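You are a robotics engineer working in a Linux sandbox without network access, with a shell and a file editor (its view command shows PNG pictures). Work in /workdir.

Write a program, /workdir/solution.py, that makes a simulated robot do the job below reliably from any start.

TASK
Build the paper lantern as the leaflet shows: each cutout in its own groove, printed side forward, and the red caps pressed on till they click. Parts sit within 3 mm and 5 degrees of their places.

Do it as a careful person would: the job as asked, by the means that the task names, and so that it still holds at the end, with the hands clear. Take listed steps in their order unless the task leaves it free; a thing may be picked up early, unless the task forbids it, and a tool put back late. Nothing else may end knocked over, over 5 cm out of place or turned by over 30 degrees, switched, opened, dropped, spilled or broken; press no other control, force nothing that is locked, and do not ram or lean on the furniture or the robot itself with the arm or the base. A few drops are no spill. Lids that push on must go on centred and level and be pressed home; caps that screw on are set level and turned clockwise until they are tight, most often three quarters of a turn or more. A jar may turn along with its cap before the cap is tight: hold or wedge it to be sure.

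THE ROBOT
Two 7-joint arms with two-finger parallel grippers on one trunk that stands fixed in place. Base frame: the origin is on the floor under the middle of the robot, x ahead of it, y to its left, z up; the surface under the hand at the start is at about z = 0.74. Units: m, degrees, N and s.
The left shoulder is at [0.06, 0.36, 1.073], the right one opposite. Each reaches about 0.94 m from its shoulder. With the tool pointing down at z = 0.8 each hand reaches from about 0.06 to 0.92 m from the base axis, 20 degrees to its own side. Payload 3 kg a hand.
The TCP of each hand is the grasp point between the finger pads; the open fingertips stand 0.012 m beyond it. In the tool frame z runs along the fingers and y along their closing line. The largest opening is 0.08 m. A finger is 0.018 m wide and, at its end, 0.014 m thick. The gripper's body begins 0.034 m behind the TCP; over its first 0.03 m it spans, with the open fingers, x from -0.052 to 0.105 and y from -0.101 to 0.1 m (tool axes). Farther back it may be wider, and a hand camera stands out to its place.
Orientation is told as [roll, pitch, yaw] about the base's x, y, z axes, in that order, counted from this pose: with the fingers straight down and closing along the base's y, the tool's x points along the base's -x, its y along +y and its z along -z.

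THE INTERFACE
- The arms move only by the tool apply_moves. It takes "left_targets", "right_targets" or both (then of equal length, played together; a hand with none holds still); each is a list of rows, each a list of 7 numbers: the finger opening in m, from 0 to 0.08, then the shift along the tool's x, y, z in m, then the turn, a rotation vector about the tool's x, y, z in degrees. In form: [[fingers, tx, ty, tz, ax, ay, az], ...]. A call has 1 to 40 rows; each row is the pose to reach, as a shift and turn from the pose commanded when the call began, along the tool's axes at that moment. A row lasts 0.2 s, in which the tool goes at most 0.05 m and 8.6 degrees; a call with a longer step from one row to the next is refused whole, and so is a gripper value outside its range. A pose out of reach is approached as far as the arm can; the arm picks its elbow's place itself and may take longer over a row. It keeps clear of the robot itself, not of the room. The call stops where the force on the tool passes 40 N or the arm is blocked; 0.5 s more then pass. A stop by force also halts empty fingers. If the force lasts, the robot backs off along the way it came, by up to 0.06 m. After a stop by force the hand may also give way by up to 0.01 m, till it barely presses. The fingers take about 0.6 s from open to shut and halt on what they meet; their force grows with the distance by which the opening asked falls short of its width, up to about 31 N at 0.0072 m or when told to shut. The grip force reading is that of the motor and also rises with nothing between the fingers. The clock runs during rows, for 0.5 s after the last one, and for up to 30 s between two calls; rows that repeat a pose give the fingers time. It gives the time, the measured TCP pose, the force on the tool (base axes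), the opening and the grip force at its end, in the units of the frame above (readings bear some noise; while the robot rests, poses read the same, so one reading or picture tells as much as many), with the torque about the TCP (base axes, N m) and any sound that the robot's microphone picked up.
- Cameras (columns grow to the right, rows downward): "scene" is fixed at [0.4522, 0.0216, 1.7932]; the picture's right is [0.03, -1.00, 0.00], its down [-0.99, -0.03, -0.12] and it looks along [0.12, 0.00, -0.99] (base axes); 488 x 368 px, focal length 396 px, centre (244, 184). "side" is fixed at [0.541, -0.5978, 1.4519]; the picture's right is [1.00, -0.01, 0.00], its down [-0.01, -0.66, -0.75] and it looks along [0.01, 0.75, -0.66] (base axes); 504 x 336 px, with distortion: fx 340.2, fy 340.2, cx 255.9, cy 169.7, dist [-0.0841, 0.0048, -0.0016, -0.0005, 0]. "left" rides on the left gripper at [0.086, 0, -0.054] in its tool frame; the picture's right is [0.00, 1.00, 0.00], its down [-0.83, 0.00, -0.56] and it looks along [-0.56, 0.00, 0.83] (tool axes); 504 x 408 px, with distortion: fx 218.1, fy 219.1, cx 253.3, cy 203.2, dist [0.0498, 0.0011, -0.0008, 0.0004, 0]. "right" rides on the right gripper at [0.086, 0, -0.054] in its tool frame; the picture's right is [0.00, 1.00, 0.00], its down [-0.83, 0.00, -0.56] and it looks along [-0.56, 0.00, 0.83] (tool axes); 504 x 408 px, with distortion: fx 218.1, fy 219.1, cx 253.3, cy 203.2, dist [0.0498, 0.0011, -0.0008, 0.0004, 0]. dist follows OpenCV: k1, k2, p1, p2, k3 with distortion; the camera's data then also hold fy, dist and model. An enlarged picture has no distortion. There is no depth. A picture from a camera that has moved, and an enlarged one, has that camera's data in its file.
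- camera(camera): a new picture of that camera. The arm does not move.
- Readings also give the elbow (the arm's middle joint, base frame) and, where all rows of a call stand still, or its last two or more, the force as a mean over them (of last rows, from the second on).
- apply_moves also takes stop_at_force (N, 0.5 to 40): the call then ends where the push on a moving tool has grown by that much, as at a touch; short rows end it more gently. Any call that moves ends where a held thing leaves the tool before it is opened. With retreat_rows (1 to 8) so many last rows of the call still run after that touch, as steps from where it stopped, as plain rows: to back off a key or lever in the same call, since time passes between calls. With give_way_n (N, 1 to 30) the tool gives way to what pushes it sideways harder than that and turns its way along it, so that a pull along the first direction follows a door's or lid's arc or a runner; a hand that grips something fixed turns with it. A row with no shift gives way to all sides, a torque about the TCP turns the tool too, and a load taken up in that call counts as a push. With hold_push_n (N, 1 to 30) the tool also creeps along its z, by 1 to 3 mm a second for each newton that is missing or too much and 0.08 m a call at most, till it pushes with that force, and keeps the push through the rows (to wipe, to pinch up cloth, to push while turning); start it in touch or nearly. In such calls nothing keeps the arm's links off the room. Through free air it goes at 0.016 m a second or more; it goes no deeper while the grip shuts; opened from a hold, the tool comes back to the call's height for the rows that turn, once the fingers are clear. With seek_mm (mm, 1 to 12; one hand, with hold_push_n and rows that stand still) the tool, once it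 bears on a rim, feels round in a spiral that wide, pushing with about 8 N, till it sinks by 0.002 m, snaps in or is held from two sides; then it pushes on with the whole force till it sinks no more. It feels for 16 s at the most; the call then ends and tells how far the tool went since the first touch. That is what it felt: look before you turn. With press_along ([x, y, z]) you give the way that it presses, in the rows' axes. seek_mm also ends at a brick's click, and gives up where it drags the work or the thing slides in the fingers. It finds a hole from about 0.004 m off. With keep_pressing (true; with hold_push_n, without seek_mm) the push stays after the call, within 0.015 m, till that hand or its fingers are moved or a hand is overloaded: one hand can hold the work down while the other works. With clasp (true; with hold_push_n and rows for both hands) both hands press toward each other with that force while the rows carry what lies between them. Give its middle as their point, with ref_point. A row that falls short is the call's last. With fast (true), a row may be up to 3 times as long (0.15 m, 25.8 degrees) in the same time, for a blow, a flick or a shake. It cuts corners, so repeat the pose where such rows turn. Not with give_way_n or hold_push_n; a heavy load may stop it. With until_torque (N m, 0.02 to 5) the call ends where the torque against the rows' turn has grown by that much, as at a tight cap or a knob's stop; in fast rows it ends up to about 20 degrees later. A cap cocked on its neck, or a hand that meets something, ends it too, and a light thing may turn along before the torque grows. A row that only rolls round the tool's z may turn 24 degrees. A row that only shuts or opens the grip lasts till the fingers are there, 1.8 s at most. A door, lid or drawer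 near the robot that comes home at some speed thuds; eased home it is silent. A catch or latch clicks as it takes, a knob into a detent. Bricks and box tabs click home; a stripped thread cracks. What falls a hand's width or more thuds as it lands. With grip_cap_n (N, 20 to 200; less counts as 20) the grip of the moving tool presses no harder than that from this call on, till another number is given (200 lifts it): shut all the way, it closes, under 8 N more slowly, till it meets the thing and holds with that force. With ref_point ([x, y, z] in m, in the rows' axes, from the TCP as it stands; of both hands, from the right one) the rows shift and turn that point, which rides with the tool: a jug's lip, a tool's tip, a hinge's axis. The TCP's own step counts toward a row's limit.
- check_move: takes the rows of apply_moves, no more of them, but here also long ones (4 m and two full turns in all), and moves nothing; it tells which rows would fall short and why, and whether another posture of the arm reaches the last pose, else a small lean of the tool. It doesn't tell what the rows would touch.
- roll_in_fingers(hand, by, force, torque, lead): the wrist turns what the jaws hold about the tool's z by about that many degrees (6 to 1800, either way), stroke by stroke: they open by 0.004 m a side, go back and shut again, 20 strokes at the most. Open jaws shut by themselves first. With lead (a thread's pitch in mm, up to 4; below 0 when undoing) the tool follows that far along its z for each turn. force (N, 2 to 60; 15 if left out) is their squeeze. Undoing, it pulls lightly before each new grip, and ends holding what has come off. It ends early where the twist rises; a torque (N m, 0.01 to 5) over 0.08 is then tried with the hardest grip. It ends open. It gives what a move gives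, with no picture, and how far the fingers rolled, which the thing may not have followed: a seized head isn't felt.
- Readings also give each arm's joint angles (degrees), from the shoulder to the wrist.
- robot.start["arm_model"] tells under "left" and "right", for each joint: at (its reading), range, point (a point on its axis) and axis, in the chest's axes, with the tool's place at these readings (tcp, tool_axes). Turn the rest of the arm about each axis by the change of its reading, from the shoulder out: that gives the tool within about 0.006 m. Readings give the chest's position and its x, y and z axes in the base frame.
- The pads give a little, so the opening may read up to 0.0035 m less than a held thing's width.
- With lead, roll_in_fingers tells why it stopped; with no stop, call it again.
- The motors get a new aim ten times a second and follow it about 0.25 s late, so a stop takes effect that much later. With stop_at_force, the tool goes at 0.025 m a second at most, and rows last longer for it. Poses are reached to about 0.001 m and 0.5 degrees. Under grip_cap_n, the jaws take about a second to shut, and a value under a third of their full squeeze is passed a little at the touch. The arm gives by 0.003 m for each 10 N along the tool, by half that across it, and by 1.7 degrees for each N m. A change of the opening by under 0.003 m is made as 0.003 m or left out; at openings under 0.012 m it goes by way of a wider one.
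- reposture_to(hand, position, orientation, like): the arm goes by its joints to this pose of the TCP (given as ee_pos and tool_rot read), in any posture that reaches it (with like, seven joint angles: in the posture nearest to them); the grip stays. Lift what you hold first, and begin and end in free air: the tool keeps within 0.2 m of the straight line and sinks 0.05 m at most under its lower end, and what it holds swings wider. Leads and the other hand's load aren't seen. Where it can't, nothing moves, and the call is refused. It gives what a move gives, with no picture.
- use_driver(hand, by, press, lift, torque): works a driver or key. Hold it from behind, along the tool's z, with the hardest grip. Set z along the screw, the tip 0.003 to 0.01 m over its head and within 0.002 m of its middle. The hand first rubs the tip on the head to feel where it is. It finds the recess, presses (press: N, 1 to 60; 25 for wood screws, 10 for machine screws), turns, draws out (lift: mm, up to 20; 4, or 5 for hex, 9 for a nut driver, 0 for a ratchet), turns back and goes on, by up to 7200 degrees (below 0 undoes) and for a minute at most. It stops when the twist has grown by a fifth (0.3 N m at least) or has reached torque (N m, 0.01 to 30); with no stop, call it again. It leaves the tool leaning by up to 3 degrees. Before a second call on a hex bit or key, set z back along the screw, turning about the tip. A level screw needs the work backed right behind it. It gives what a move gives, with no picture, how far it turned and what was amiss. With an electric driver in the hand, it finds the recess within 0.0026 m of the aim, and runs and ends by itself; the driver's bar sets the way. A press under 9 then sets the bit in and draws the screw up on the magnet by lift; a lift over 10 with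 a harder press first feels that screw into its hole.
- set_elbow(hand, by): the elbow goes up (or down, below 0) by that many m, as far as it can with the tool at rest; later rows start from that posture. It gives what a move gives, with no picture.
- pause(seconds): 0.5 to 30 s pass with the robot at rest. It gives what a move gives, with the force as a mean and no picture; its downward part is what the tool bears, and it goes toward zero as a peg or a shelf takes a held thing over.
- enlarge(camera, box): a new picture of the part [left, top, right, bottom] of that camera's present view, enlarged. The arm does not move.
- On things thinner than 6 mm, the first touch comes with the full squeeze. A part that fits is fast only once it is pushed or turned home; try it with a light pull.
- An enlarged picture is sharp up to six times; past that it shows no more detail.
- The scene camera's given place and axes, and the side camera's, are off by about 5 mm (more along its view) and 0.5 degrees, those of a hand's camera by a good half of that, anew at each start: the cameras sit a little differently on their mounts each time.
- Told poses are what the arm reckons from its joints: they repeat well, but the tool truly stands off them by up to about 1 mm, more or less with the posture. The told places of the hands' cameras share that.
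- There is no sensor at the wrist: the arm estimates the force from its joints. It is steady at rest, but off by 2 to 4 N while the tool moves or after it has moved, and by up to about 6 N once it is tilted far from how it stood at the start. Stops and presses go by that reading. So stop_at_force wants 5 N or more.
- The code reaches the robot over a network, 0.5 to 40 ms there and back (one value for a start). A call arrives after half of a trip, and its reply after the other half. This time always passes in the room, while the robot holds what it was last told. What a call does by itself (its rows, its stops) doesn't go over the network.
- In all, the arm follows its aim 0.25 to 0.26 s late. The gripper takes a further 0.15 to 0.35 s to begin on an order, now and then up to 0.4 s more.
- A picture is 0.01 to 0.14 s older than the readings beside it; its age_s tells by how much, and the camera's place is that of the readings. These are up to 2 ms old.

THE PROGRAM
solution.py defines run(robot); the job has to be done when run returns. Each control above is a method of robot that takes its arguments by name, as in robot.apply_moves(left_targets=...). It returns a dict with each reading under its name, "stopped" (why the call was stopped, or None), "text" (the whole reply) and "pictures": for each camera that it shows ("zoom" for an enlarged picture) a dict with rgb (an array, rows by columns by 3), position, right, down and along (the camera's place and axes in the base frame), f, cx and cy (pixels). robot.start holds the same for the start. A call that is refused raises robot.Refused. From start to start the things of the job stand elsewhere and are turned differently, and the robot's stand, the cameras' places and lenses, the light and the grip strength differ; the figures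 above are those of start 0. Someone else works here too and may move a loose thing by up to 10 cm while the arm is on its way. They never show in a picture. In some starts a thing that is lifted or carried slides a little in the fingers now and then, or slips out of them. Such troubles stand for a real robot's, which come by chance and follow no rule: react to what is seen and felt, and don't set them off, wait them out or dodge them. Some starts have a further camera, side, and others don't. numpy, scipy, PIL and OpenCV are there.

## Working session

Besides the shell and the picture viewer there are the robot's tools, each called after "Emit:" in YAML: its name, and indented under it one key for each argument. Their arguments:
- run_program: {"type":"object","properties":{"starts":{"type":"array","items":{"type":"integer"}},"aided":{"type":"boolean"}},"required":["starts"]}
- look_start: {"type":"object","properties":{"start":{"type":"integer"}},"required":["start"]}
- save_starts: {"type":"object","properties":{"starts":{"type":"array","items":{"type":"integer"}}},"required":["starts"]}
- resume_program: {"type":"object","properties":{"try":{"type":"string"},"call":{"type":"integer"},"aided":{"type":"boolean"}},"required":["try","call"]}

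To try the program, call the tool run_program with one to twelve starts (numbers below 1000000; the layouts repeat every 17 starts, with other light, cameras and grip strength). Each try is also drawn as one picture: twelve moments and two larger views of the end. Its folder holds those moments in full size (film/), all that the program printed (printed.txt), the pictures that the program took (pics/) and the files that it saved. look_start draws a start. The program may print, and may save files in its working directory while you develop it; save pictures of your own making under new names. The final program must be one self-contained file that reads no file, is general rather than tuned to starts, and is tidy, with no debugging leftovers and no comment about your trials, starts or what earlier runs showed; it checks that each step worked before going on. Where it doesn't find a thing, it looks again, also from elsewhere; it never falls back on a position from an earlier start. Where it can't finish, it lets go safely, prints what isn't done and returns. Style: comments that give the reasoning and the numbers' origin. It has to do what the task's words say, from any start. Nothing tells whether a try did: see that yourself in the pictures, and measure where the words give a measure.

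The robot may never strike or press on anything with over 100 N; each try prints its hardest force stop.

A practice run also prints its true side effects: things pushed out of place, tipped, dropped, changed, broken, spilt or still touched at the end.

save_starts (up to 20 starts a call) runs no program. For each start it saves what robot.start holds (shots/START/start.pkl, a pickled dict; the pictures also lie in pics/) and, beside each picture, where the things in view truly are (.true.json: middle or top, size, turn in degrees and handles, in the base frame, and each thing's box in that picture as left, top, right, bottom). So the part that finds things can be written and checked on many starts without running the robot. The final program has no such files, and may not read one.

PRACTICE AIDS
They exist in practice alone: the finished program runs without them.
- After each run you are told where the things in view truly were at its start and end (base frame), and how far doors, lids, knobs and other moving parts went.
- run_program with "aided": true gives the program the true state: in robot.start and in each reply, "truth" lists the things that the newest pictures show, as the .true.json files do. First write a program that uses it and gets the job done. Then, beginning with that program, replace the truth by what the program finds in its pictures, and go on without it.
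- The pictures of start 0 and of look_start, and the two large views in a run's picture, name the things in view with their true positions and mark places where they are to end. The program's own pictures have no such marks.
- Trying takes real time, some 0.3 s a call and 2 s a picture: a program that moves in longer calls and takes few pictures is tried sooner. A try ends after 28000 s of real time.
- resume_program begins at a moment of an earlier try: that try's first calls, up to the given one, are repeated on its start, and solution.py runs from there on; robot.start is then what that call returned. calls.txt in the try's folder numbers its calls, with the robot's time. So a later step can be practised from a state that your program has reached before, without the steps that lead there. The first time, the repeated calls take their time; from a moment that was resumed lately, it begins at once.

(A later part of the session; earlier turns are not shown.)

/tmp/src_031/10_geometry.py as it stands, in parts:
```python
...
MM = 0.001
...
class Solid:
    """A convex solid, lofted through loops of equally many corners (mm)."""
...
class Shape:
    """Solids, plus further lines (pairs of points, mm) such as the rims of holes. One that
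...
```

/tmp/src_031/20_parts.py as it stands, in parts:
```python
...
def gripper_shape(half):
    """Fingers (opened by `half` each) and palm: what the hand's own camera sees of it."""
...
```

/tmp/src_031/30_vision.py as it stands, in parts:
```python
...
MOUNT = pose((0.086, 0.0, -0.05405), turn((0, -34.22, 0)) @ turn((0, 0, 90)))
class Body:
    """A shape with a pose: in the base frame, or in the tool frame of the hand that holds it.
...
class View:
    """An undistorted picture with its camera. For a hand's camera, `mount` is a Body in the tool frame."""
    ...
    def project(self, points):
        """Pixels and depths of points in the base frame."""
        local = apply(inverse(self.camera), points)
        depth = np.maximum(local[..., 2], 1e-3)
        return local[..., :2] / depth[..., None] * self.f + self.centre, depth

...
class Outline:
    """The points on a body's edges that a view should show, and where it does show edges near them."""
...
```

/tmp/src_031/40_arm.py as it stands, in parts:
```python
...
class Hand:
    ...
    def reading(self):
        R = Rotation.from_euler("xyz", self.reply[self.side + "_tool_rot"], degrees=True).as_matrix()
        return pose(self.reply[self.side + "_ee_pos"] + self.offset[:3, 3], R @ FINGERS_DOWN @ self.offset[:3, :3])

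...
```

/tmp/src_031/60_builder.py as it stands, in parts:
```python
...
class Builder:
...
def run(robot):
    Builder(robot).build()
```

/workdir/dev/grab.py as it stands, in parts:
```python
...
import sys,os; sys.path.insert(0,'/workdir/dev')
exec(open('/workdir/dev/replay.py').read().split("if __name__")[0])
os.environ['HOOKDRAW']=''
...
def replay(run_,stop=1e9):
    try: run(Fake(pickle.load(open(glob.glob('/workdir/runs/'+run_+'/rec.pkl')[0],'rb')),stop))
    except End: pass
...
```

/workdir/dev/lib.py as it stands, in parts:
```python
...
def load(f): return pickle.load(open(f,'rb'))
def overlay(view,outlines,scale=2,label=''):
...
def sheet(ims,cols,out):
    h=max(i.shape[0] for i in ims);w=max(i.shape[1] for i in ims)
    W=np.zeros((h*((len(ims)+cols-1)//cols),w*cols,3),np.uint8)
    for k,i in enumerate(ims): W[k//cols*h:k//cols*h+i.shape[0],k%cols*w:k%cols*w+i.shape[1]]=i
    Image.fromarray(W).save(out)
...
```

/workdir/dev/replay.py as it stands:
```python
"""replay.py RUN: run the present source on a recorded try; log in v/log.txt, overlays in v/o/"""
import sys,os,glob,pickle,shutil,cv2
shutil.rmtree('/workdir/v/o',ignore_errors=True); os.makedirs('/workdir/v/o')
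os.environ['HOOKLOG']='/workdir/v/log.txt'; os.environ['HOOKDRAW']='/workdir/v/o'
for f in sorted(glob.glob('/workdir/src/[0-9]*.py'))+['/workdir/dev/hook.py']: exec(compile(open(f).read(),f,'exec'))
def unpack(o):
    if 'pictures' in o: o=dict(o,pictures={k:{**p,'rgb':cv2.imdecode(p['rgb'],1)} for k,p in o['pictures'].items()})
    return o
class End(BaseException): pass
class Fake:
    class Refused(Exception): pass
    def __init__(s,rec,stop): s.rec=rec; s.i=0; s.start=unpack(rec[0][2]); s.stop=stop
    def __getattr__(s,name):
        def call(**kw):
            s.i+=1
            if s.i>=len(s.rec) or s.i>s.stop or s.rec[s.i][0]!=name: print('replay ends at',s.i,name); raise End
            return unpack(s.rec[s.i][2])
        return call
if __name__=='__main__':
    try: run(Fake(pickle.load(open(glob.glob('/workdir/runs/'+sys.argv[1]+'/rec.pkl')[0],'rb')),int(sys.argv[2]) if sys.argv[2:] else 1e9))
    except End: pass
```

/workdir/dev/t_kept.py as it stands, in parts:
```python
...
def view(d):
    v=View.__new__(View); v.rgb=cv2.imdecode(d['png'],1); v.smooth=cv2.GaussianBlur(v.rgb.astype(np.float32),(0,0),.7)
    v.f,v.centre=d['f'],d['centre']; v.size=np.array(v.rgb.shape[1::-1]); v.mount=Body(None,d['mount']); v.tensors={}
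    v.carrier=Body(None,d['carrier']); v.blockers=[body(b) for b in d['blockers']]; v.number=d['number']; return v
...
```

View /workdir/v/m.jpg

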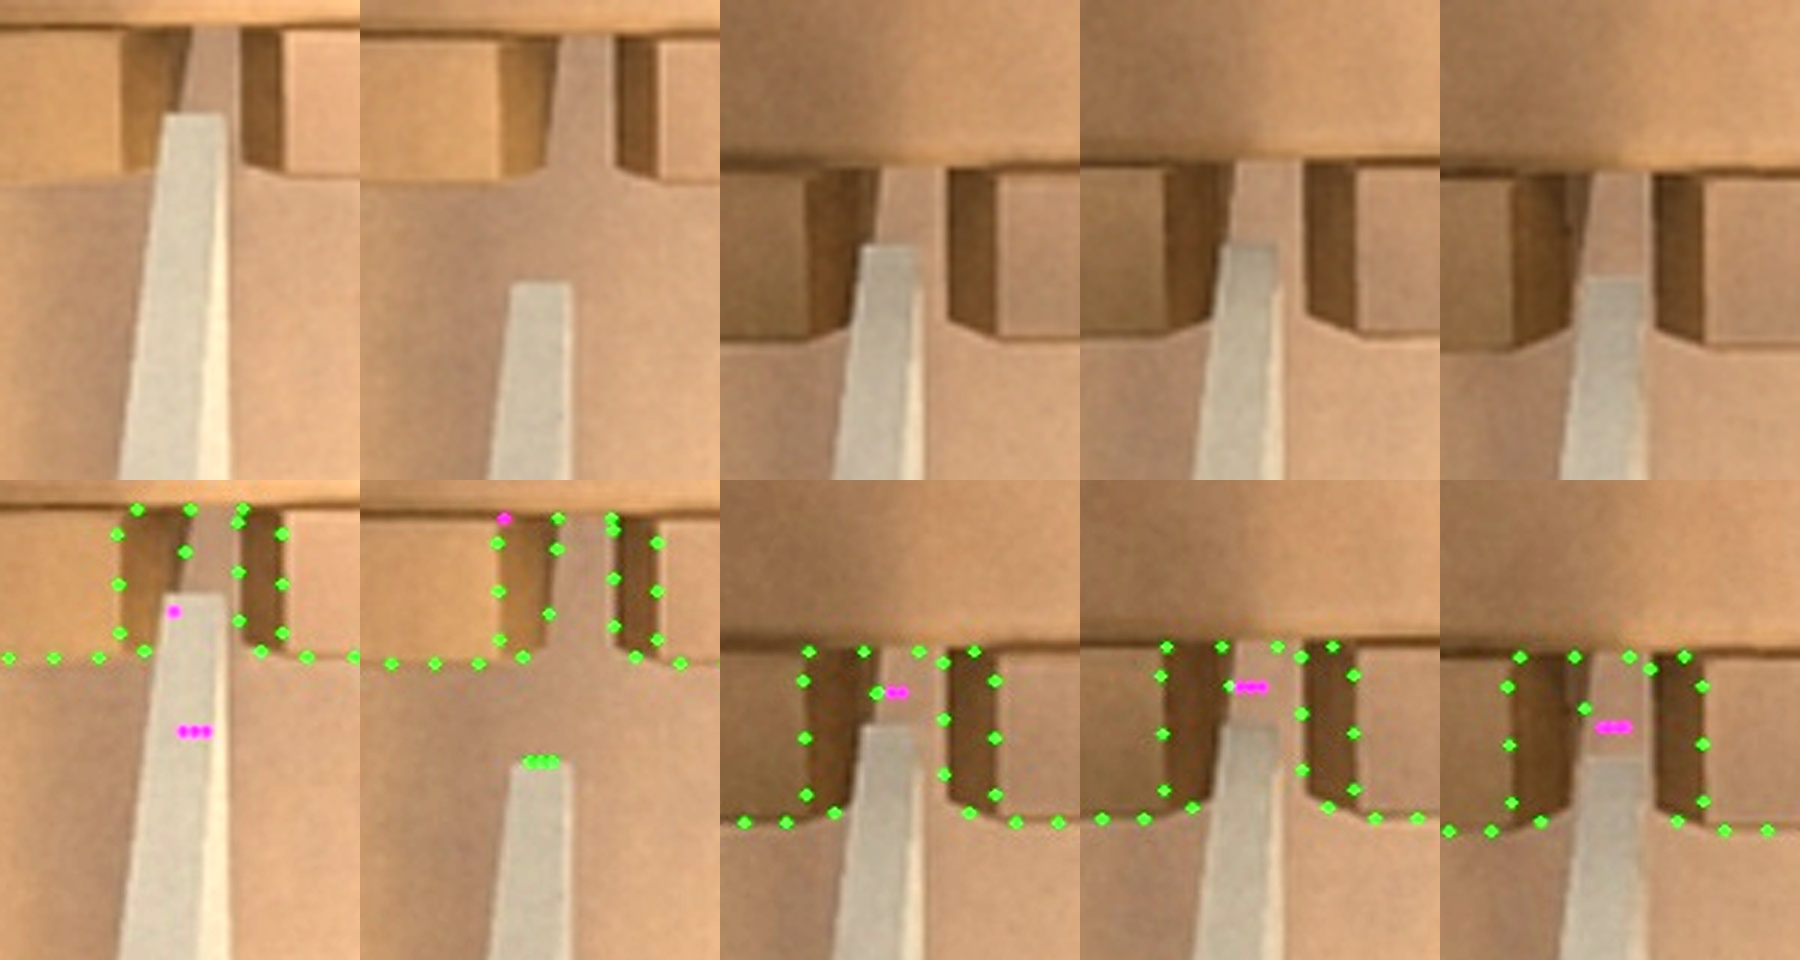

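```bash
cd /workdir && sed -n 385,545p runs/031_start37/log.txt | grep -v "apply\|repos\|set_e\|fit .* frame" | cut -c1-200; echo; sed -n 345,395p runs/031_start3/log.txt | grep -v "repos\|set_e\|fit .* frame" | cut -c1-200
```

```text
267 427.9 set_in right  
268 430.7       off seat [0.3 -0.6 149.2][0.1 0.0 0.2]
270 430.7   fit [270] corners 0.50/6 moved [0.4 -0.0 -0.2][-0.0 0.1 -0.0] at [-14.8 0.0 101.2] 0.0 tilt 0.1
270 430.7 show_card right
274 439.5   fit [274] gate 0.93/164 moved [0.3 -0.4 0.3][-0.0 -0.2 0.0] at [419.6 -60.1 1072.8] -179.9 tilt 178.0
276 445.4       off seat [-0.5 -0.4 150.4][-0.1 0.4 -0.3]
278 445.4   fit [278] corners 0.00/6 moved [0.0 0.0 0.0][0.0 0.0 0.0] at [-10.3 0.0 108.9] 0.0 tilt 2.2
278 445.4 show_card right
282 454.1   fit [282] gate 0.96/163 moved [0.1 -0.3 0.4][-0.0 -0.1 0.1] at [420.6 -60.6 1080.9] -179.7 tilt 179.5
284 460.2       off seat [-0.6 0.8 151.1][0.1 0.4 -0.4]
286 460.2   fit [286] corners 0.00/6 moved [0.0 0.0 0.0][0.0 0.0 0.0] at [-10.3 0.0 108.9] 0.0 tilt 2.2
287 463.0       off seat [-0.1 -0.3 111.0][0.2 0.4 -0.4]
289 463.0   fit [289] corners 0.00/6 moved [0.0 0.0 0.0][0.0 0.0 0.0] at [-10.3 0.0 108.9] 0.0 tilt 2.2
290 464.2       off seat [-0.4 -0.6 109.8][-0.1 0.3 -0.4]
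291 465.7       off seat [-0.5 0.6 100.6][0.1 0.9 -0.4]
292 466.6       off seat [-0.3 -0.6 110.8][-0.3 0.5 -0.5]
292 466.6 TROUBLE the gate caught 91 mm short of its seat
292 466.6 set_in right  
293 467.5       off seat [-0.6 -0.3 151.4][-0.2 0.5 -0.4]
294 468.6       off seat [0.3 -0.6 151.1][-0.2 -0.2 0.1]
296 468.6   fit [296] corners 0.50/6 moved [-0.6 0.0 0.3][0.0 -0.1 0.0] at [-10.9 -0.0 108.7] -0.0 tilt 2.4
296 468.6 show_card right
300 477.5   fit [300] gate 0.97/162 moved [0.3 -0.6 0.1][-0.0 -0.1 0.0] at [418.3 -60.8 1080.2] -180.0 tilt 177.3
302 483.4       off seat [-1.2 0.8 152.0][0.2 0.5 -0.2]
304 483.4   fit [304] corners 0.00/6 moved [0.0 0.0 0.0][0.0 0.0 0.0] at [-14.7 0.0 107.7] 0.0 tilt 0.2
304 483.4 show_card right
308 492.3   fit [308] gate 0.98/164 moved [-0.0 -0.6 -0.0][0.0 0.1 0.0] at [420.0 -60.5 1080.4] -179.7 tilt 179.7
310 498.2       off seat [-0.5 0.1 151.4][0.1 0.2 -0.3]
312 498.2   fit [312] corners 0.00/6 moved [0.0 0.0 0.0][0.0 0.0 0.0] at [-14.7 0.0 107.7] 0.0 tilt 0.2
313 501.0       off seat [0.0 0.2 111.0][0.0 0.1 -0.3]
315 501.0   fit [315] corners 0.00/6 moved [0.0 0.0 0.0][0.0 0.0 0.0] at [-14.7 0.0 107.7] 0.0 tilt 0.2
316 502.3       off seat [-0.1 0.1 109.3][-0.1 0.1 -0.4]
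317 503.6       off seat [0.4 0.7 102.1][0.2 -0.0 -0.4]
318 504.3       off seat [0.5 0.3 111.6][0.1 -0.0 -0.3]
318 504.3 TROUBLE the gate caught 92 mm short of its seat
318 504.3 set_in right  
319 505.2       off seat [0.4 0.8 151.4][0.2 -0.0 -0.3]
320 506.4       off seat [0.5 0.8 151.4][0.2 -0.0 -0.3]
322 506.4   fit [322] corners 0.50/6 moved [-0.8 0.0 0.3][0.0 -0.2 0.0] at [-15.5 -0.0 107.4] -0.0 tilt 0.1
322 506.4 show_card right
326 515.2   fit [326] gate 0.99/165 moved [-0.3 -0.6 0.0][-0.0 0.1 0.1] at [418.6 -60.6 1080.0] -179.6 tilt 178.5
328 521.1       off seat [-0.5 1.1 151.7][0.0 0.6 -0.5]
330 521.1   fit [330] corners 0.00/6 moved [0.0 0.0 0.0][0.0 0.0 0.0] at [-17.4 0.0 107.4] 0.0 tilt 2.0
330 521.1 show_card right
334 529.8   fit [334] gate 0.94/164 moved [-0.2 -0.9 0.6][0.1 0.1 0.1] at [420.4 -61.0 1080.2] -179.6 tilt 179.8
336 535.7       off seat [0.6 0.4 151.2][-0.2 -0.0 -0.7]
338 535.7   fit [338] corners 0.00/6 moved [0.0 0.0 0.0][0.0 0.0 0.0] at [-17.4 0.0 107.4] 0.0 tilt 2.0
339 538.5       off seat [-0.2 0.1 111.2][-0.0 0.0 -0.1]
341 538.5   fit [341] corners 0.00/6 moved [0.0 -0.0 -0.0][-0.0 0.0 -0.0] at [-17.3 0.0 107.4] 0.0 tilt 2.0
342 539.8       off seat [-0.0 0.7 109.7][-0.1 -0.0 -0.2]
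343 540.9       off seat [0.2 0.5 103.7][-0.1 -0.0 -0.2]
344 541.6       off seat [0.2 0.0 110.5][-0.1 -0.0 -0.2]
344 541.6 TROUBLE the gate caught 94 mm short of its seat
344 541.6 set_in right  
345 542.5       off seat [0.1 -0.1 150.6][-0.1 -0.0 -0.2]
346 543.7       off seat [0.0 -0.1 150.6][-0.1 -0.0 -0.2]
348 543.7   fit [348] corners 0.00/6 moved [0.0 0.0 0.0][0.0 0.0 0.0] at [-17.4 0.0 107.4] 0.0 tilt 2.0
348 543.7 show_card right
352 552.3   fit [352] gate 0.95/164 moved [-0.2 -0.1 -0.0][0.0 0.0 -0.0] at [420.0 -60.1 1081.1] 179.9 tilt 179.9
354 558.2       off seat [-1.0 -0.0 150.7][0.1 0.2 -0.2]
356 558.2   fit [356] corners 0.50/6 moved [-0.8 0.0 0.3][0.0 -0.2 0.0] at [-18.2 -0.0 107.1] -0.0 tilt 1.8
357 561.1       off seat [0.3 -0.2 110.8][0.1 -0.1 -0.2]
359 561.1   fit [359] corners 0.50/6 moved [-0.8 0.0 0.3][-0.0 -0.2 -0.0] at [-18.2 -0.0 107.1] 0.0 tilt 1.8
360 562.3       off seat [0.1 0.2 110.0][0.1 -0.1 -0.2]
361 563.5       off seat [-0.3 0.7 106.8][0.4 -0.1 -0.2]
362 564.2       off seat [1.6 0.4 110.9][0.1 -0.4 -0.2]
362 564.2 TROUBLE the gate caught 97 mm short of its seat
362 564.2 set_in right  
363 565.1       off seat [1.1 -0.1 151.8][0.1 -0.4 -0.1]
364 566.3       off seat [-0.2 0.1 150.8][0.1 -0.4 -0.2]
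366 566.3   fit [366] corners 0.00/6 moved [0.0 -0.0 -0.0][0.0 0.0 -0.0] at [-17.3 0.0 107.4] 0.0 tilt 2.0
366 566.3 show_card right
370 575.1   fit [370] gate 0.93/162 moved [-0.1 -0.5 0.2][-0.0 -0.1 0.1] at [421.2 -61.4 1073.5] -179.8 tilt 175.3
372 581.0       off seat [-0.6 1.9 151.5][0.5 0.3 -0.5]
374 581.0   fit [374] corners 0.00/6 moved [0.0 0.0 0.0][0.0 0.0 0.0] at [-10.2 0.0 114.7] 0.0 tilt 2.4

235 369.9   fit [235] corners 1.00/6 moved [1.4 0.0 0.1][0.0 -0.1 -0.0] at [-13.0 0.0 111.5] -180.0 tilt 1.2
236 372.7     apply l 3 [0.0 2.7 0.3 39.7] {'stop_at_force': 8.0} -> [534.7 55.2 983.4] F [0.5 1.2 -0.6] w 0.9 g 25 
236 372.7       off seat [0.3 0.0 111.0][-0.0 -0.1 0.0]
238 372.7   fit [238] corners 0.50/6 moved [0.7 -0.0 0.3][-0.0 0.2 0.0] at [-12.3 -0.0 111.3] 180.0 tilt 1.5
238 372.7 show_card left
239 373.9     apply l 2 [0.0 -0.8 -0.1 -39.9]  -> [534.7 55.5 1023.3] F [-1.7 0.4 -0.4] w 0.9 g 25 
239 373.9       off seat [-0.9 0.0 150.8][0.0 0.2 0.0]
240 377.3     apply l 14 [0.0 3.8 -115.5 -56.5]  -> [419.0 60.2 1079.3] F [0.2 0.6 -1.9] w 0.9 g 25 
241 381.2     apply r 17 [80.0 -69.6 210.8 -45.4]  -> [419.9 -199.4 1148.9] F [1.2 0.0 1.5] w 80.0 g 0 
243 382.4   fit [243] fir 0.98/164 moved [0.3 0.2 0.2][-0.1 -0.3 -0.0] at [419.0 61.0 1079.7] 179.8 tilt 179.7
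245 388.3     apply l 14 [0.0 -115.7 -5.7 56.0]  -> [535.2 53.9 1024.4] F [0.5 -0.5 -1.1] w 0.9 g 26 
245 388.3       off seat [0.1 0.6 151.6][0.0 -0.0 0.4]
247 388.3   fit [247] corners 0.50/6 moved [0.6 -0.0 0.3][-0.0 0.2 0.0] at [-12.2 -0.0 111.3] 180.0 tilt 1.5
248 391.2     apply l 4 [0.0 1.8 -0.6 40.9] {'stop_at_force': 8.0} -> [534.1 54.7 983.3] F [-0.4 -0.4 -0.7] w 0.9 g 25 
248 391.2       off seat [0.2 -0.2 110.9][0.1 0.1 0.1]
250 391.2   fit [250] corners 0.50/6 moved [0.6 0.0 0.3][0.0 0.2 -0.0] at [-12.2 0.0 111.3] -180.0 tilt 1.5
251 392.4     apply l 2 [0.0 -0.0 0.4 0.9]  -> [535.2 54.4 982.2] F [0.7 1.1 -0.7] w 0.9 g 25 
251 392.4       off seat [0.3 0.5 109.7][0.0 0.1 -0.0]
252 393.7     apply l 21 [0.0 2.5 -0.2 103.0] {'stop_at_force': 8.0} -> [535.4 54.6 975.6] F [1.1 -1.7 -0.8] w 0.9 g 25 stopped in row 4 (left hand): touch
252 393.7       off seat [0.5 0.9 103.2][0.1 -0.1 -0.0]
253 394.4     apply l 1 [0.0 -0.2 0.0 -7.7]  -> [535.0 55.0 983.4] F [0.4 -0.2 -0.1] w 0.9 g 25 
253 394.4       off seat [0.1 0.5 111.0][0.1 -0.1 -0.0]
253 394.4 TROUBLE the fir caught 96 mm short of its seat
253 394.4 set_in left  
254 395.4     apply l 2 [0.0 -0.9 0.0 -39.7]  -> [535.0 55.0 1023.4] F [0.2 0.2 0.7] w 0.9 g 25 
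254 395.4       off seat [-0.0 0.4 151.0][0.1 -0.1 -0.0]
255 396.5     apply l 3 [0.0 0.3 -0.7 0.2]  -> [533.6 55.2 1022.9] F [1.3 -0.5 0.1] w 0.9 g 25 
255 396.5       off seat [-0.2 -1.0 150.5][0.1 -0.1 -0.0]
257 396.5   fit [257] corners 0.50/6 moved [0.3 -0.0 0.1][0.0 0.1 -0.0] at [-11.9 -0.0 111.4] -180.0 tilt 1.4
257 396.5 show_card left
258 400.1     apply l 14 [0.0 3.9 -115.3 -56.8]  -> [418.7 59.6 1079.4] F [-0.8 1.2 -0.6] w 0.9 g 25 
259 404.2     apply r 18 [80.0 -69.3 210.2 -46.1]  -> [419.1 -199.3 1148.8] F [-0.2 0.0 0.9] w 80.0 g 0 
261 405.3   fit [261] fir 0.98/164 moved [-0.2 0.3 0.1][-0.0 -0.1 -0.1] at [419.1 60.3 1080.2] 179.8 tilt 178.5
263 411.2     apply l 14 [0.0 -115.6 -5.3 57.0]  -> [534.4 54.2 1022.4] F [1.0 0.8 -0.5] w 0.9 g 25 
263 411.2       off seat [-0.5 0.4 150.5][0.1 0.0 0.7]
265 411.2   fit [265] corners 0.50/6 moved [0.6 -0.0 0.3][-0.0 0.2 0.0] at [-14.7 -0.0 110.4] 180.0 tilt 0.0
265 411.2 show_card left
266 414.9     apply l 14 [0.0 8.1 -115.0 -57.6]  -> [419.2 60.7 1079.7] F [0.5 1.5 -0.5] w 0.9 g 25 
267 418.8     apply r 17 [80.0 -69.7 210.7 -44.9]  -> [419.7 -199.2 1148.0] F [0.8 0.2 1.7] w 80.0 g 0 
269 419.9   fit [269] fir 0.98/164 moved [-0.1 0.2 0.4][-0.0 -0.2 -0.1] at [419.7 61.4 1079.8] 179.4 tilt 179.9
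```

```bash
cd /workdir && cat > dev/x_cards.py <<'E'
"""x_cards.py RUN...: replay and dump the show_card and corner views"""
import sys,copy
runs=sys.argv[1:]; sys.argv=sys.argv[:1]; __name__='x'
exec(open('/workdir/dev/replay.py').read().replace("/workdir/src/",os.environ.get('SRC','/workdir/src')+'/') if False else open('/workdir/dev/replay.py').read())
del os.environ['HOOKDRAW']
OUT=[]
def pk(view): return dict(rgb=cv2.imencode('.png',np.ascontiguousarray(view.rgb))[1],f=view.f,c=view.centre,carrier=view.carrier.T.copy(),mount=view.mount.T.copy(),n=view.number)
_c=Builder.card_in_place
def c(self,hand,view):
    d=dict(kind='own',name=hand.held.name,side=hand.side,view=pk(view),prior=hand.held.prior.copy(),width=hand.width,frame=self.bench.frame.T.copy())
    r=_c(self,hand,view); d['T']=hand.held.T.copy(); d['ok']=r; OUT.append(d); return r
Builder.card_in_place=c
_l=Hand.look
def l(self,*a,**k):
    v=_l(self,*a,**k); _ST['last']=v; return v
Hand.look=l
_s=Builder.show_card
def s(self,hand):
    T=hand.held.T.copy(); _s(self,hand)
    OUT.append(dict(kind='show',name=hand.held.name,side=hand.side,view=pk(_ST['last']),before=T,T=hand.held.T.copy(),tool=hand.reading(),width=hand.width))
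Builder.show_card=s
for r in runs:
    OUT.clear(); _ST['n']=0
    try: run(Fake(pickle.load(open('/workdir/runs/'+r+'/rec.pkl','rb')),1e9))
    except End: pass
    pickle.dump(OUT,open('/tmp/cards_'+r+'.pkl','wb')); print(r,len(OUT),sum(d['kind']=='show' for d in OUT))
E
sed -i 's/^exec(open.*/exec(open("\/workdir\/dev\/replay.py").read())/' dev/x_cards.py
export OMP_NUM_THREADS=1 OPENBLAS_NUM_THREADS=1
(timeout 560 python dev/x_cards.py 031_start38 031_start3 031_start40 031_start4 > /tmp/a.txt 2>&1 &) ; sleep 2; timeout 560 python dev/x_cards.py 031_start37 031_start12 031_start6 031_start55 > /tmp/b.txt 2>&1; grep -hv setback /tmp/a.txt /tmp/b.txt
```

```text
The lantern is built.
031_start37 40 9
The lantern is built.
031_start12 14 0
The lantern is built.
031_start6 18 2
The lantern is built.
031_start55 14 0
```

```bash
cd /workdir && sed -n 470,500p runs/031_start3/log.txt | cut -c1-220; sed -n 500,592p runs/031_start3/log.txt | grep -v "apply\|repos\|set_e" | awk '/fit/{n++; if(n>8)next} {print}' | cut -c1-220; grep -n "force on the tool\|passed 40\|F \[[-0-9. ]*[34][0-9]\.[0-9]" runs/031_start40/log.txt | cut -c1-260 | head
```

```text
321 495.8     apply r 2 [0.0 -0.1 0.1 1.4]  -> [565.2 41.8 907.2] F [0.9 0.4 1.0] w 24.9 g 25 
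321 495.8       off seat [-0.1 -0.2 20.5][0.2 0.3 -0.2]
322 497.3     apply r 5 [0.0 0.1 -0.2 23.2] {'stop_at_force': 8.0} -> [565.9 41.5 885.6] F [0.5 -0.2 4.1] w 24.9 g 25 
322 497.3       off seat [0.2 0.5 -1.1][0.2 0.2 -0.2]
323 498.8     apply r 1 [35.0 0.0 0.0 0.0]  -> [565.9 41.4 885.6] F [0.9 0.6 0.1] w 35.0 g 0 
324 499.9     apply r 2 [35.0 -0.2 0.2 -39.6]  -> [565.9 41.8 923.2] F [-0.1 -1.3 0.2] w 35.0 g 0 
325 501.6     apply r 6 [35.0 16.8 -9.2 -130.1]  -> [548.3 31.8 1053.5] F [0.4 -0.3 0.0] w 35.0 g 0 
327 501.6   fit [326, 327] frame 0.87/1172 moved [-0.8 0.0 -1.3][-0.1 0.2 -0.1] at [565.7 41.9 745.9] -89.5 tilt 0.3
327 501.6   fit [326] roof 0.87/453 moved [0.0 -0.0 -0.1][0.1 -0.1 -0.0] at [566.0 41.2 864.7] -89.5 tilt 0.3
327 501.6 seated roof True cpu 0.6
327 501.6 plan cap right grasp [0.0 0.0 14.5] lean 0 width 18 odd False tool tilt 0 cpu 0.6
327 501.6 take 
328 505.5     apply r 12 [30.0 74.4 -331.8 128.6]  -> [652.9 -291.8 923.9] F [1.4 -1.4 0.6] w 29.8 g 0 
329 505.5   fit [329] cap 1.00/56 moved [-0.2 -0.3 0.2][0.1 0.1 -0.0] at [653.6 -292.1 748.6] -0.0 tilt 0.4
330 511.4     apply r 6 [30.0 0.4 -0.1 120.8] {'stop_at_force': 8.0} -> [652.6 -292.0 803.3] F [0.2 0.1 1.3] w 29.8 g 0 
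331 511.4   fit [331] cap 1.00/84 moved [0.5 0.6 -0.6][0.1 -0.1 -0.0] at [653.6 -292.5 748.0] -0.0 tilt 0.5
331 511.4   fit [329, 331] cap 1.00/140 moved [0.0 0.0 -0.1][-0.3 0.3 -0.0] at [653.7 -292.5 747.9] -0.0 tilt 0.1
331 511.4 close_on 
332 512.3     apply r 1 [30.0 -0.6 0.0 16.0]  -> [653.2 -290.8 787.6] F [-0.1 0.5 1.2] w 29.8 g 0 
333 514.2     apply r 3 [30.0 0.2 -0.1 25.1] {'stop_at_force': 8.0} -> [652.8 -291.7 762.1] F [0.7 -1.1 0.8] w 29.8 g 0 
334 515.4     apply r 1 [0.0 0.0 0.0 0.0]  -> [652.8 -291.7 762.1] F [0.6 -1.0 0.8] w 0.0 g 20 
335 516.5     apply r 1 [30.0 0.0 0.0 0.0]  -> [652.8 -291.7 762.1] F [0.6 -1.3 0.8] w 30.0 g 0 
336 518.0     apply r 5 [30.0 -0.3 0.1 -40.1]  -> [652.4 -290.9 801.7] F [1.3 0.2 0.5] w 30.0 g 0 
336 518.0 TROUBLE the fingers missed the cap
336 518.0 find_again cap 
337 519.6     apply r 5 [30.0 -0.1 0.4 -122.0]  -> [652.6 -291.0 923.6] F [0.7 0.0 0.4] w 30.0 g 0 
338 521.5     apply r 7 [30.0 86.3 31.6 -145.8]  -> [572.6 -337.3 1069.4] F [1.0 0.4 0.3] w 30.0 g 0 
340 524.8     apply r 13 [30.0 -76.6 90.4 -0.1]  -> [593.4 -220.2 1069.5] F [0.2 -0.2 0.4] w 30.0 g 0 
342 528.5     apply r 15 [30.0 -108.8 -91.9 0.3]  -> [593.3 -362.9 1069.0] F [0.5 1.0 1.1] w 30.0 g 0 
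343 528.5   hunt [339, 341, 343] cap [595 -323 761]13 [640 -286 730]21 [671 -295 732]5 cpu 8.2
344 538.3     apply r 5 [30.0 19.4 44.1 96.9]  -> [547.2 -348.7 972.3] F [1.2 -0.3 0.4] w 30.0 g 0 
349 545.2   hunt [345, 347, 349] cap [596 -322 758]6 [565 124 882]0 [567 -42 881]0 cpu 7.6
349 545.2   fit [345, 347, 349] cap 0.99/102 moved [-0.1 -0.0 -0.1][0.3 0.2 0.3] at [595.6 -322.4 747.9] 0.3 tilt 0.3
349 545.2   fit [345, 347, 349] cap 0.99/102 moved [-0.0 0.0 -0.1][0.4 0.1 16.2] at [595.6 -322.4 747.8] 16.2 tilt 0.4
349 545.2   fit [345, 347, 349] cap 0.93/128 moved [0.1 0.1 3.6][-0.0 -0.6 -0.5] at [595.7 -322.4 762.2] 0.5 tilt 179.4
349 545.2   fit [345, 347, 349] cap 0.93/128 moved [0.1 0.0 3.6][-0.1 -0.7 15.4] at [595.7 -322.4 762.2] -15.4 tilt 179.3
349 545.2   fit [345, 347, 349] cap 0.66/91 moved [3.1 -2.1 0.2][-19.0 -16.7 -9.2] at [598.7 -317.7 749.1] -17.2 tilt 28.1
349 545.2   fit [345, 347, 349] cap 0.73/88 moved [4.2 -2.6 1.3][-22.5 -23.8 -10.5] at [599.8 -318.8 749.6] -22.2 tilt 28.1
349 545.2   fit [345, 347, 349] cap 0.77/107 moved [0.8 -3.7 0.5][-28.9 -0.1 16.7] at [593.8 -319.4 748.3] 59.3 tilt 17.0
349 545.2   fit [345, 347, 349] cap 0.99/102 moved [-0.0 -6.3 2.5][-44.6 0.3 1.3] at [595.6 -322.4 747.8] 46.3 tilt 0.4
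349 545.2 plan cap right grasp [0.0 0.0 14.5] lean 0 width 18 odd False tool tilt 0 cpu 0.7
349 545.2 take 
353 566.9 close_on 
357 572.8 set_in right  
358 575.6       off seat [-0.4 0.5 39.4][0.2 0.1 0.1]
361 577.8       off seat [0.4 0.3 14.9][0.2 0.2 0.0]
364 579.0       off seat [0.4 -0.2 13.7][0.0 -0.0 0.1]
365 580.4       off seat [-0.6 0.1 1.0][0.1 0.2 0.2]
366 582.7       off seat [-1.4 0.1 -1.6][0.0 0.3 0.2]
371 587.8 seated cap True cpu 0.5
371 587.8 TROUBLE neither hand can get hold of the cap
371 587.8 find_again cap 
471:319 512.2     apply r 9 [0.0 0.0 0.0 0.0] {'hold_push_n': 25} -> [525.2 60.8 891.7] F [0.7 -0.7 1.0] w 17.1 g 21 heard: snap | stops so far: 1, the hardest at 40 N | stopped in row 4 (right hand): the force on the tool passed its limit at 40 N (the reading
```

```bash
cd /workdir && sed -n 586,714p runs/031_start3/log.txt | grep -v "apply\|repos\|set_e" | awk '/fit/{n++; if(n>3)next} !/fit/{n=0} {print}' | cut -c1-220; grep "cap" runs/031_start3/log.txt | head -8 | cut -c1-200; ls runs/031_start3; cat /tmp/a.txt | grep -v setback
```

```text
371 587.8   fit [370, 371] frame 0.91/682 moved [-0.7 0.2 -0.2][-0.0 0.3 -0.0] at [566.0 42.0 746.2] -89.6 tilt 0.3
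371 587.8   fit [370] cap 1.00/34 moved [-0.3 0.1 0.4][-0.2 0.1 -0.0] at [565.0 124.7 872.9] 30.4 tilt 0.1
371 587.8 seated cap True cpu 0.5
371 587.8 TROUBLE neither hand can get hold of the cap
371 587.8 find_again cap 
377 603.2   hunt [373, 375, 377] cap [596 -322 758]10 [649 -292 729]56 [651 -290 741]18 cpu 6.1
383 617.7   hunt [379, 381, 383] cap [596 -322 758]6 [644 -290 774]72 [567 -42 882]0 cpu 7.6
383 617.7   fit [379, 381, 383] cap 0.79/102 moved [-0.1 0.1 -0.3][0.5 -0.5 -4.4] at [595.4 -322.4 748.1] -4.4 tilt 0.7
383 617.7   fit [379, 381, 383] cap 0.82/102 moved [-0.1 0.1 -0.4][0.2 -0.0 -6.1] at [595.4 -322.4 748.1] -6.1 tilt 0.2
383 617.7   fit [379, 381, 383] cap 0.80/132 moved [0.2 -0.1 4.0][-0.3 -1.7 7.7] at [595.7 -322.4 762.3] -7.7 tilt 178.3
383 617.7 TROUBLE neither hand can get hold of the cap
383 617.7 find_again cap 
389 644.5   hunt [385, 387, 389] cap [596 -322 758]12 [659 -298 732]75 [680 -293 732]95 cpu 6.3
395 659.4   hunt [391, 393, 395] cap [595 -323 759]5 [567 -42 882]0 [663 -289 765]47 cpu 7.7
395 659.4   fit [391, 393, 395] cap 0.86/102 moved [0.1 0.2 -0.5][0.4 -0.3 0.3] at [595.3 -322.4 748.4] 0.3 tilt 0.5
395 659.4   fit [391, 393, 395] cap 0.87/102 moved [0.0 0.2 -0.5][0.4 -0.0 -14.3] at [595.3 -322.4 748.4] -14.3 tilt 0.4
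395 659.4   fit [391, 393, 395] cap 0.83/142 moved [0.2 -0.1 3.9][-0.2 -1.0 14.7] at [595.5 -322.5 762.8] -14.7 tilt 178.9
395 659.4 TROUBLE neither hand can get hold of the cap
395 659.4 TROUBLE the cap couldn't be built in
 47  88.0 examine cap
 49  91.0   fit [49] cap 1.00/56 moved [-0.2 0.0 0.9][0.7 -0.2 0.0] at [653.4 -292.4 748.9] -0.0 tilt 0.7
 51  93.7   fit [49, 51] cap 1.00/115 moved [0.1 0.0 -0.0][-0.3 -0.3 -0.0] at [653.5 -292.4 748.8] -0.0 tilt 0.6
 51  93.7   fit [49, 51] cap 1.00/116 moved [0.3 0.0 -0.5][-0.1 0.2 -0.0] at [653.8 -292.4 748.3] -0.0 tilt 0.4
 51  93.7 examine cap
 53  96.5   fit [53] cap 1.00/56 moved [0.1 -0.3 0.9][0.7 -0.2 0.0] at [610.3 -213.3 748.9] -0.0 tilt 0.8
 55  99.3   fit [53, 55] cap 0.82/116 moved [-0.3 0.1 -0.2][-0.8 2.5 0.0] at [610.0 -213.3 748.7] 0.0 tilt 2.3
 55  99.3   fit [53, 55] cap 1.00/116 moved [0.4 0.1 -0.4][0.3 -2.4 0.0] at [610.9 -213.1 748.2] 0.0 tilt 0.3
calls.txt
film
film.png
hunts.pkl
log.txt
pics
printed.txt
rec.pkl
solution.py
```

```bash
cd /workdir && python - <<'E'
import cv2,numpy as np,pickle
rec=pickle.load(open('runs/031_start3/rec.pkl','rb'))
ims=[cv2.imdecode(rec[n][2]['pictures']['zoom']['rgb'],1)[...,::-1] for n in (373,379,381)]
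ims=[cv2.resize(np.ascontiguousarray(i),(504,408)) for i in ims]
cv2.imwrite('v/m.jpg',np.hstack(ims))
E
grep "fit .* stand" runs/031_start3/log.txt | cut -c1-160 | awk 'NR<4 || NR%3==0'; grep " mat " runs/031_start3/log.txt | cut -c1-160
```

```text
 29  57.9   fit [29] stand 0.96/100 moved [0.2 -0.3 0.3][0.0 0.0 0.0] at [755.7 -200.2 748.3] -90.0 tilt 0.1
 29  57.9   fit [29] stand 0.96/100 moved [0.2 -0.3 0.3][0.0 0.0 0.0] at [735.7 -200.2 748.3] -90.0 tilt 0.1
 33  65.0   fit [33] stand 0.96/100 moved [0.4 -0.4 0.7][0.1 -0.0 0.0] at [755.6 239.6 748.7] -90.0 tilt 0.1
152 251.3   fit [152] stand 0.93/156 moved [-0.2 -0.1 -0.6][-0.1 0.1 0.0] at [735.6 -200.5 747.6] -90.0 tilt 0.2
218 344.1   fit [218] stand 0.96/309 moved [-0.3 0.0 0.2][0.1 -0.0 -0.0] at [755.3 239.1 748.0] -90.2 tilt 0.2
 26  47.7   fit [3, 6, 9] mat 0.92/180 moved [0.1 -0.0 -1.4][0.0 -0.1 -0.0] at [690.0 20.1 738.6] 90.0 tilt 0.1
```

View /workdir/v/m.jpg

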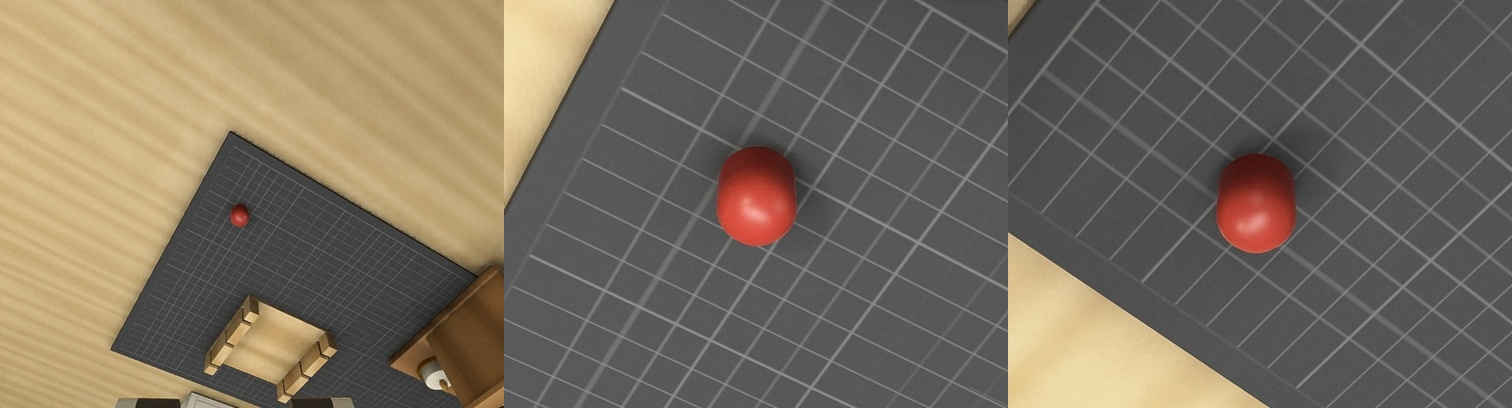

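```bash
cd /workdir && sleep 60; cat /tmp/a.txt | grep -v setback; ls /tmp/cards_*; pgrep -f x_cards; cat dev/lib.py | head -30; cat dev/t_pin.py
```

```text
Stopping, since the diffuser couldn't be built in. Not in place: diffuser, star, mountain, forest, village, fir, gate, roof, cap, cap.
031_start38 51 11
Stopping, since the cap couldn't be built in. Not in place: cap.
031_start3 27 5
The lantern is built.
031_start40 14 0
The lantern is built.
031_start4 14 0
/tmp/cards_031_start12.pkl
/tmp/cards_031_start3.pkl
/tmp/cards_031_start37.pkl
/tmp/cards_031_start38.pkl
/tmp/cards_031_start4.pkl
/tmp/cards_031_start40.pkl
/tmp/cards_031_start55.pkl
/tmp/cards_031_start6.pkl
import glob,pickle,sys,os
for f in sorted(glob.glob('/workdir/src/[0-9]*.py')): exec(compile(open(f).read(),f,'exec'))
from PIL import Image
np.set_printoptions(precision=2,suppress=True,linewidth=160)
def load(f): return pickle.load(open(f,'rb'))
def overlay(view,outlines,scale=2,label=''):
    im=cv2.resize(np.ascontiguousarray(view.rgb),None,fx=scale,fy=scale,interpolation=cv2.INTER_CUBIC)
    for o in outlines:
        if o.view is not view: continue
        px=o.in_picture()[0]
        if hasattr(o,'found'): r,n=o.residuals()[:2]; ok=(np.abs(r)<2.5*n)&(o.quality>.15)
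        else: ok=np.ones(len(px),bool)
        for p,k in zip(px,ok): cv2.circle(im,tuple(int(v) for v in ((p+.5)*scale-.5)*16),16,(0,255,0) if k else (255,0,255),-1,cv2.LINE_AA,4)
    cv2.putText(im,label,(4,14),0,.5,(255,255,0),1)
    return im
def sheet(ims,cols,out):
    h=max(i.shape[0] for i in ims);w=max(i.shape[1] for i in ims)
    W=np.zeros((h*((len(ims)+cols-1)//cols),w*cols,3),np.uint8)
    for k,i in enumerate(ims): W[k//cols*h:k//cols*h+i.shape[0],k%cols*w:k%cols*w+i.shape[1]]=i
    Image.fromarray(W).save(out)
def p6(T): return np.r_[T[:3,3]*1000,rotvec(T)]
def fit_dims(make,d,keys,outlines,bodies,sig=0.5):
    """one GN step on dims, given measured outlines"""
    from scipy.optimize import least_squares
    os_=[o for o in outlines if o.body in bodies]
    sh=os_[0].body.shape
    ts=[np.sum((o.points-o.body.shape.a[o.edge])*o.tangents,1)/np.linalg.norm(o.body.shape.b[o.edge]-o.body.shape.a[o.edge],axis=1) for o in os_]
    def res(x):
        dd=dict(d); dd.update(zip(keys,x)); s=make(dd); R=[]
        for o,t in zip(os_,ts):
exec(open('/workdir/dev/t_kept.py').read())
ims=[]; _f=fit; LOG=[]
def fit(v,b,*a): r=_f(v,b,*a); LOG.append(b[0]); return r
for tag,h in kept(sys.argv[1]):
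    part=body(h['part'],True); V=[view(v) for v in h['views']]; B=[body(b) for b in h['bodies']]
    if len(h['args'])==1:   # old record
        if len(h['args'][0])<3 or h['args'][0][0].shape!=(4,4) or len(h['args'][0])!=3: continue
        likely=h['args'][0]
    elif h['args'][1]>.1: continue
    else: likely=h['args'][2]
    if sys.argv[2:] and str(h['n']) not in sys.argv[2:]: continue
    twin=Body(part.shape,likely[0]); LOG.clear(); t=time.time()
    ok=Finder(None).pin_down(V,part,twin,B,likely[1:])
    tr=min(h['truth'],key=lambda t:np.linalg.norm(twin.middle-t['centre'])) if h['truth'] else None
    print(tag,part.name,ok,'err %.1f tilt %.0f/%s'%(np.linalg.norm(twin.middle-tr['centre'])*1000,angle_between(twin.T[:3,2],UP),tr['tilt']) if tr else '',['%.2f/%d t%.0f'%(b.support,b.seen,angle_between(b.T[:3,2],UP)) for b in sorted(LOG,key=lambda b:-b.seen*(b.support-.55))[:5]],'%.0fs'%(time.time()-t),flush=True)
    ims+=[cv2.resize(i,None,fx=.6,fy=.6,interpolation=cv2.INTER_AREA) for i in show(V[:3],part,twin.T,tag)]
sheet(ims,6,'/workdir/v/a.png')
```

```bash
cd /workdir && cat > dev/t_cards.py <<'E'
exec(open('/workdir/dev/lib.py').read())
def mkview(d,blockers=()):
    cam=d['carrier']@MOUNT
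    v=View(dict(rgb=cv2.imdecode(d['rgb'],1),f=d['f'],cx=d['c'][0],cy=d['c'][1],position=cam[:3,3],right=cam[:3,0],down=cam[:3,1],along=cam[:3,2]),Body(None,d['mount']),blockers)
    v.n=d['n']; return v
DATA={f[11:-4]:load(f) for f in sorted(glob.glob('/tmp/cards_*.pkl'))}
E
python - <<'E'
exec(open('/workdir/dev/t_cards.py').read())
ims=[]
for r,D in DATA.items():
    seen=set()
    for d in D:
        if d['kind']=='show' and d['name'] not in seen:
            seen.add(d['name']); v=mkview(d['view'])
            g=gripper_shape(round(d['width']/2/MM*4)/4)
            G=Body(Shape([Solid(s.loops/MM) for s in g.solids[1:]]),d['tool'])
            im=overlay(v,[Outline(v,G,[],4)],4,r+d['name'])
            c=(v.project(d['tool'][:3,3][None])[0][0]*4).astype(int)
            ims.append(im[max(0,c[1]-150):c[1]+300,c[0]-200:c[0]+200])
sheet(ims,4,'/workdir/v/a.png'); print(len(ims))
E
```

```text
6
```

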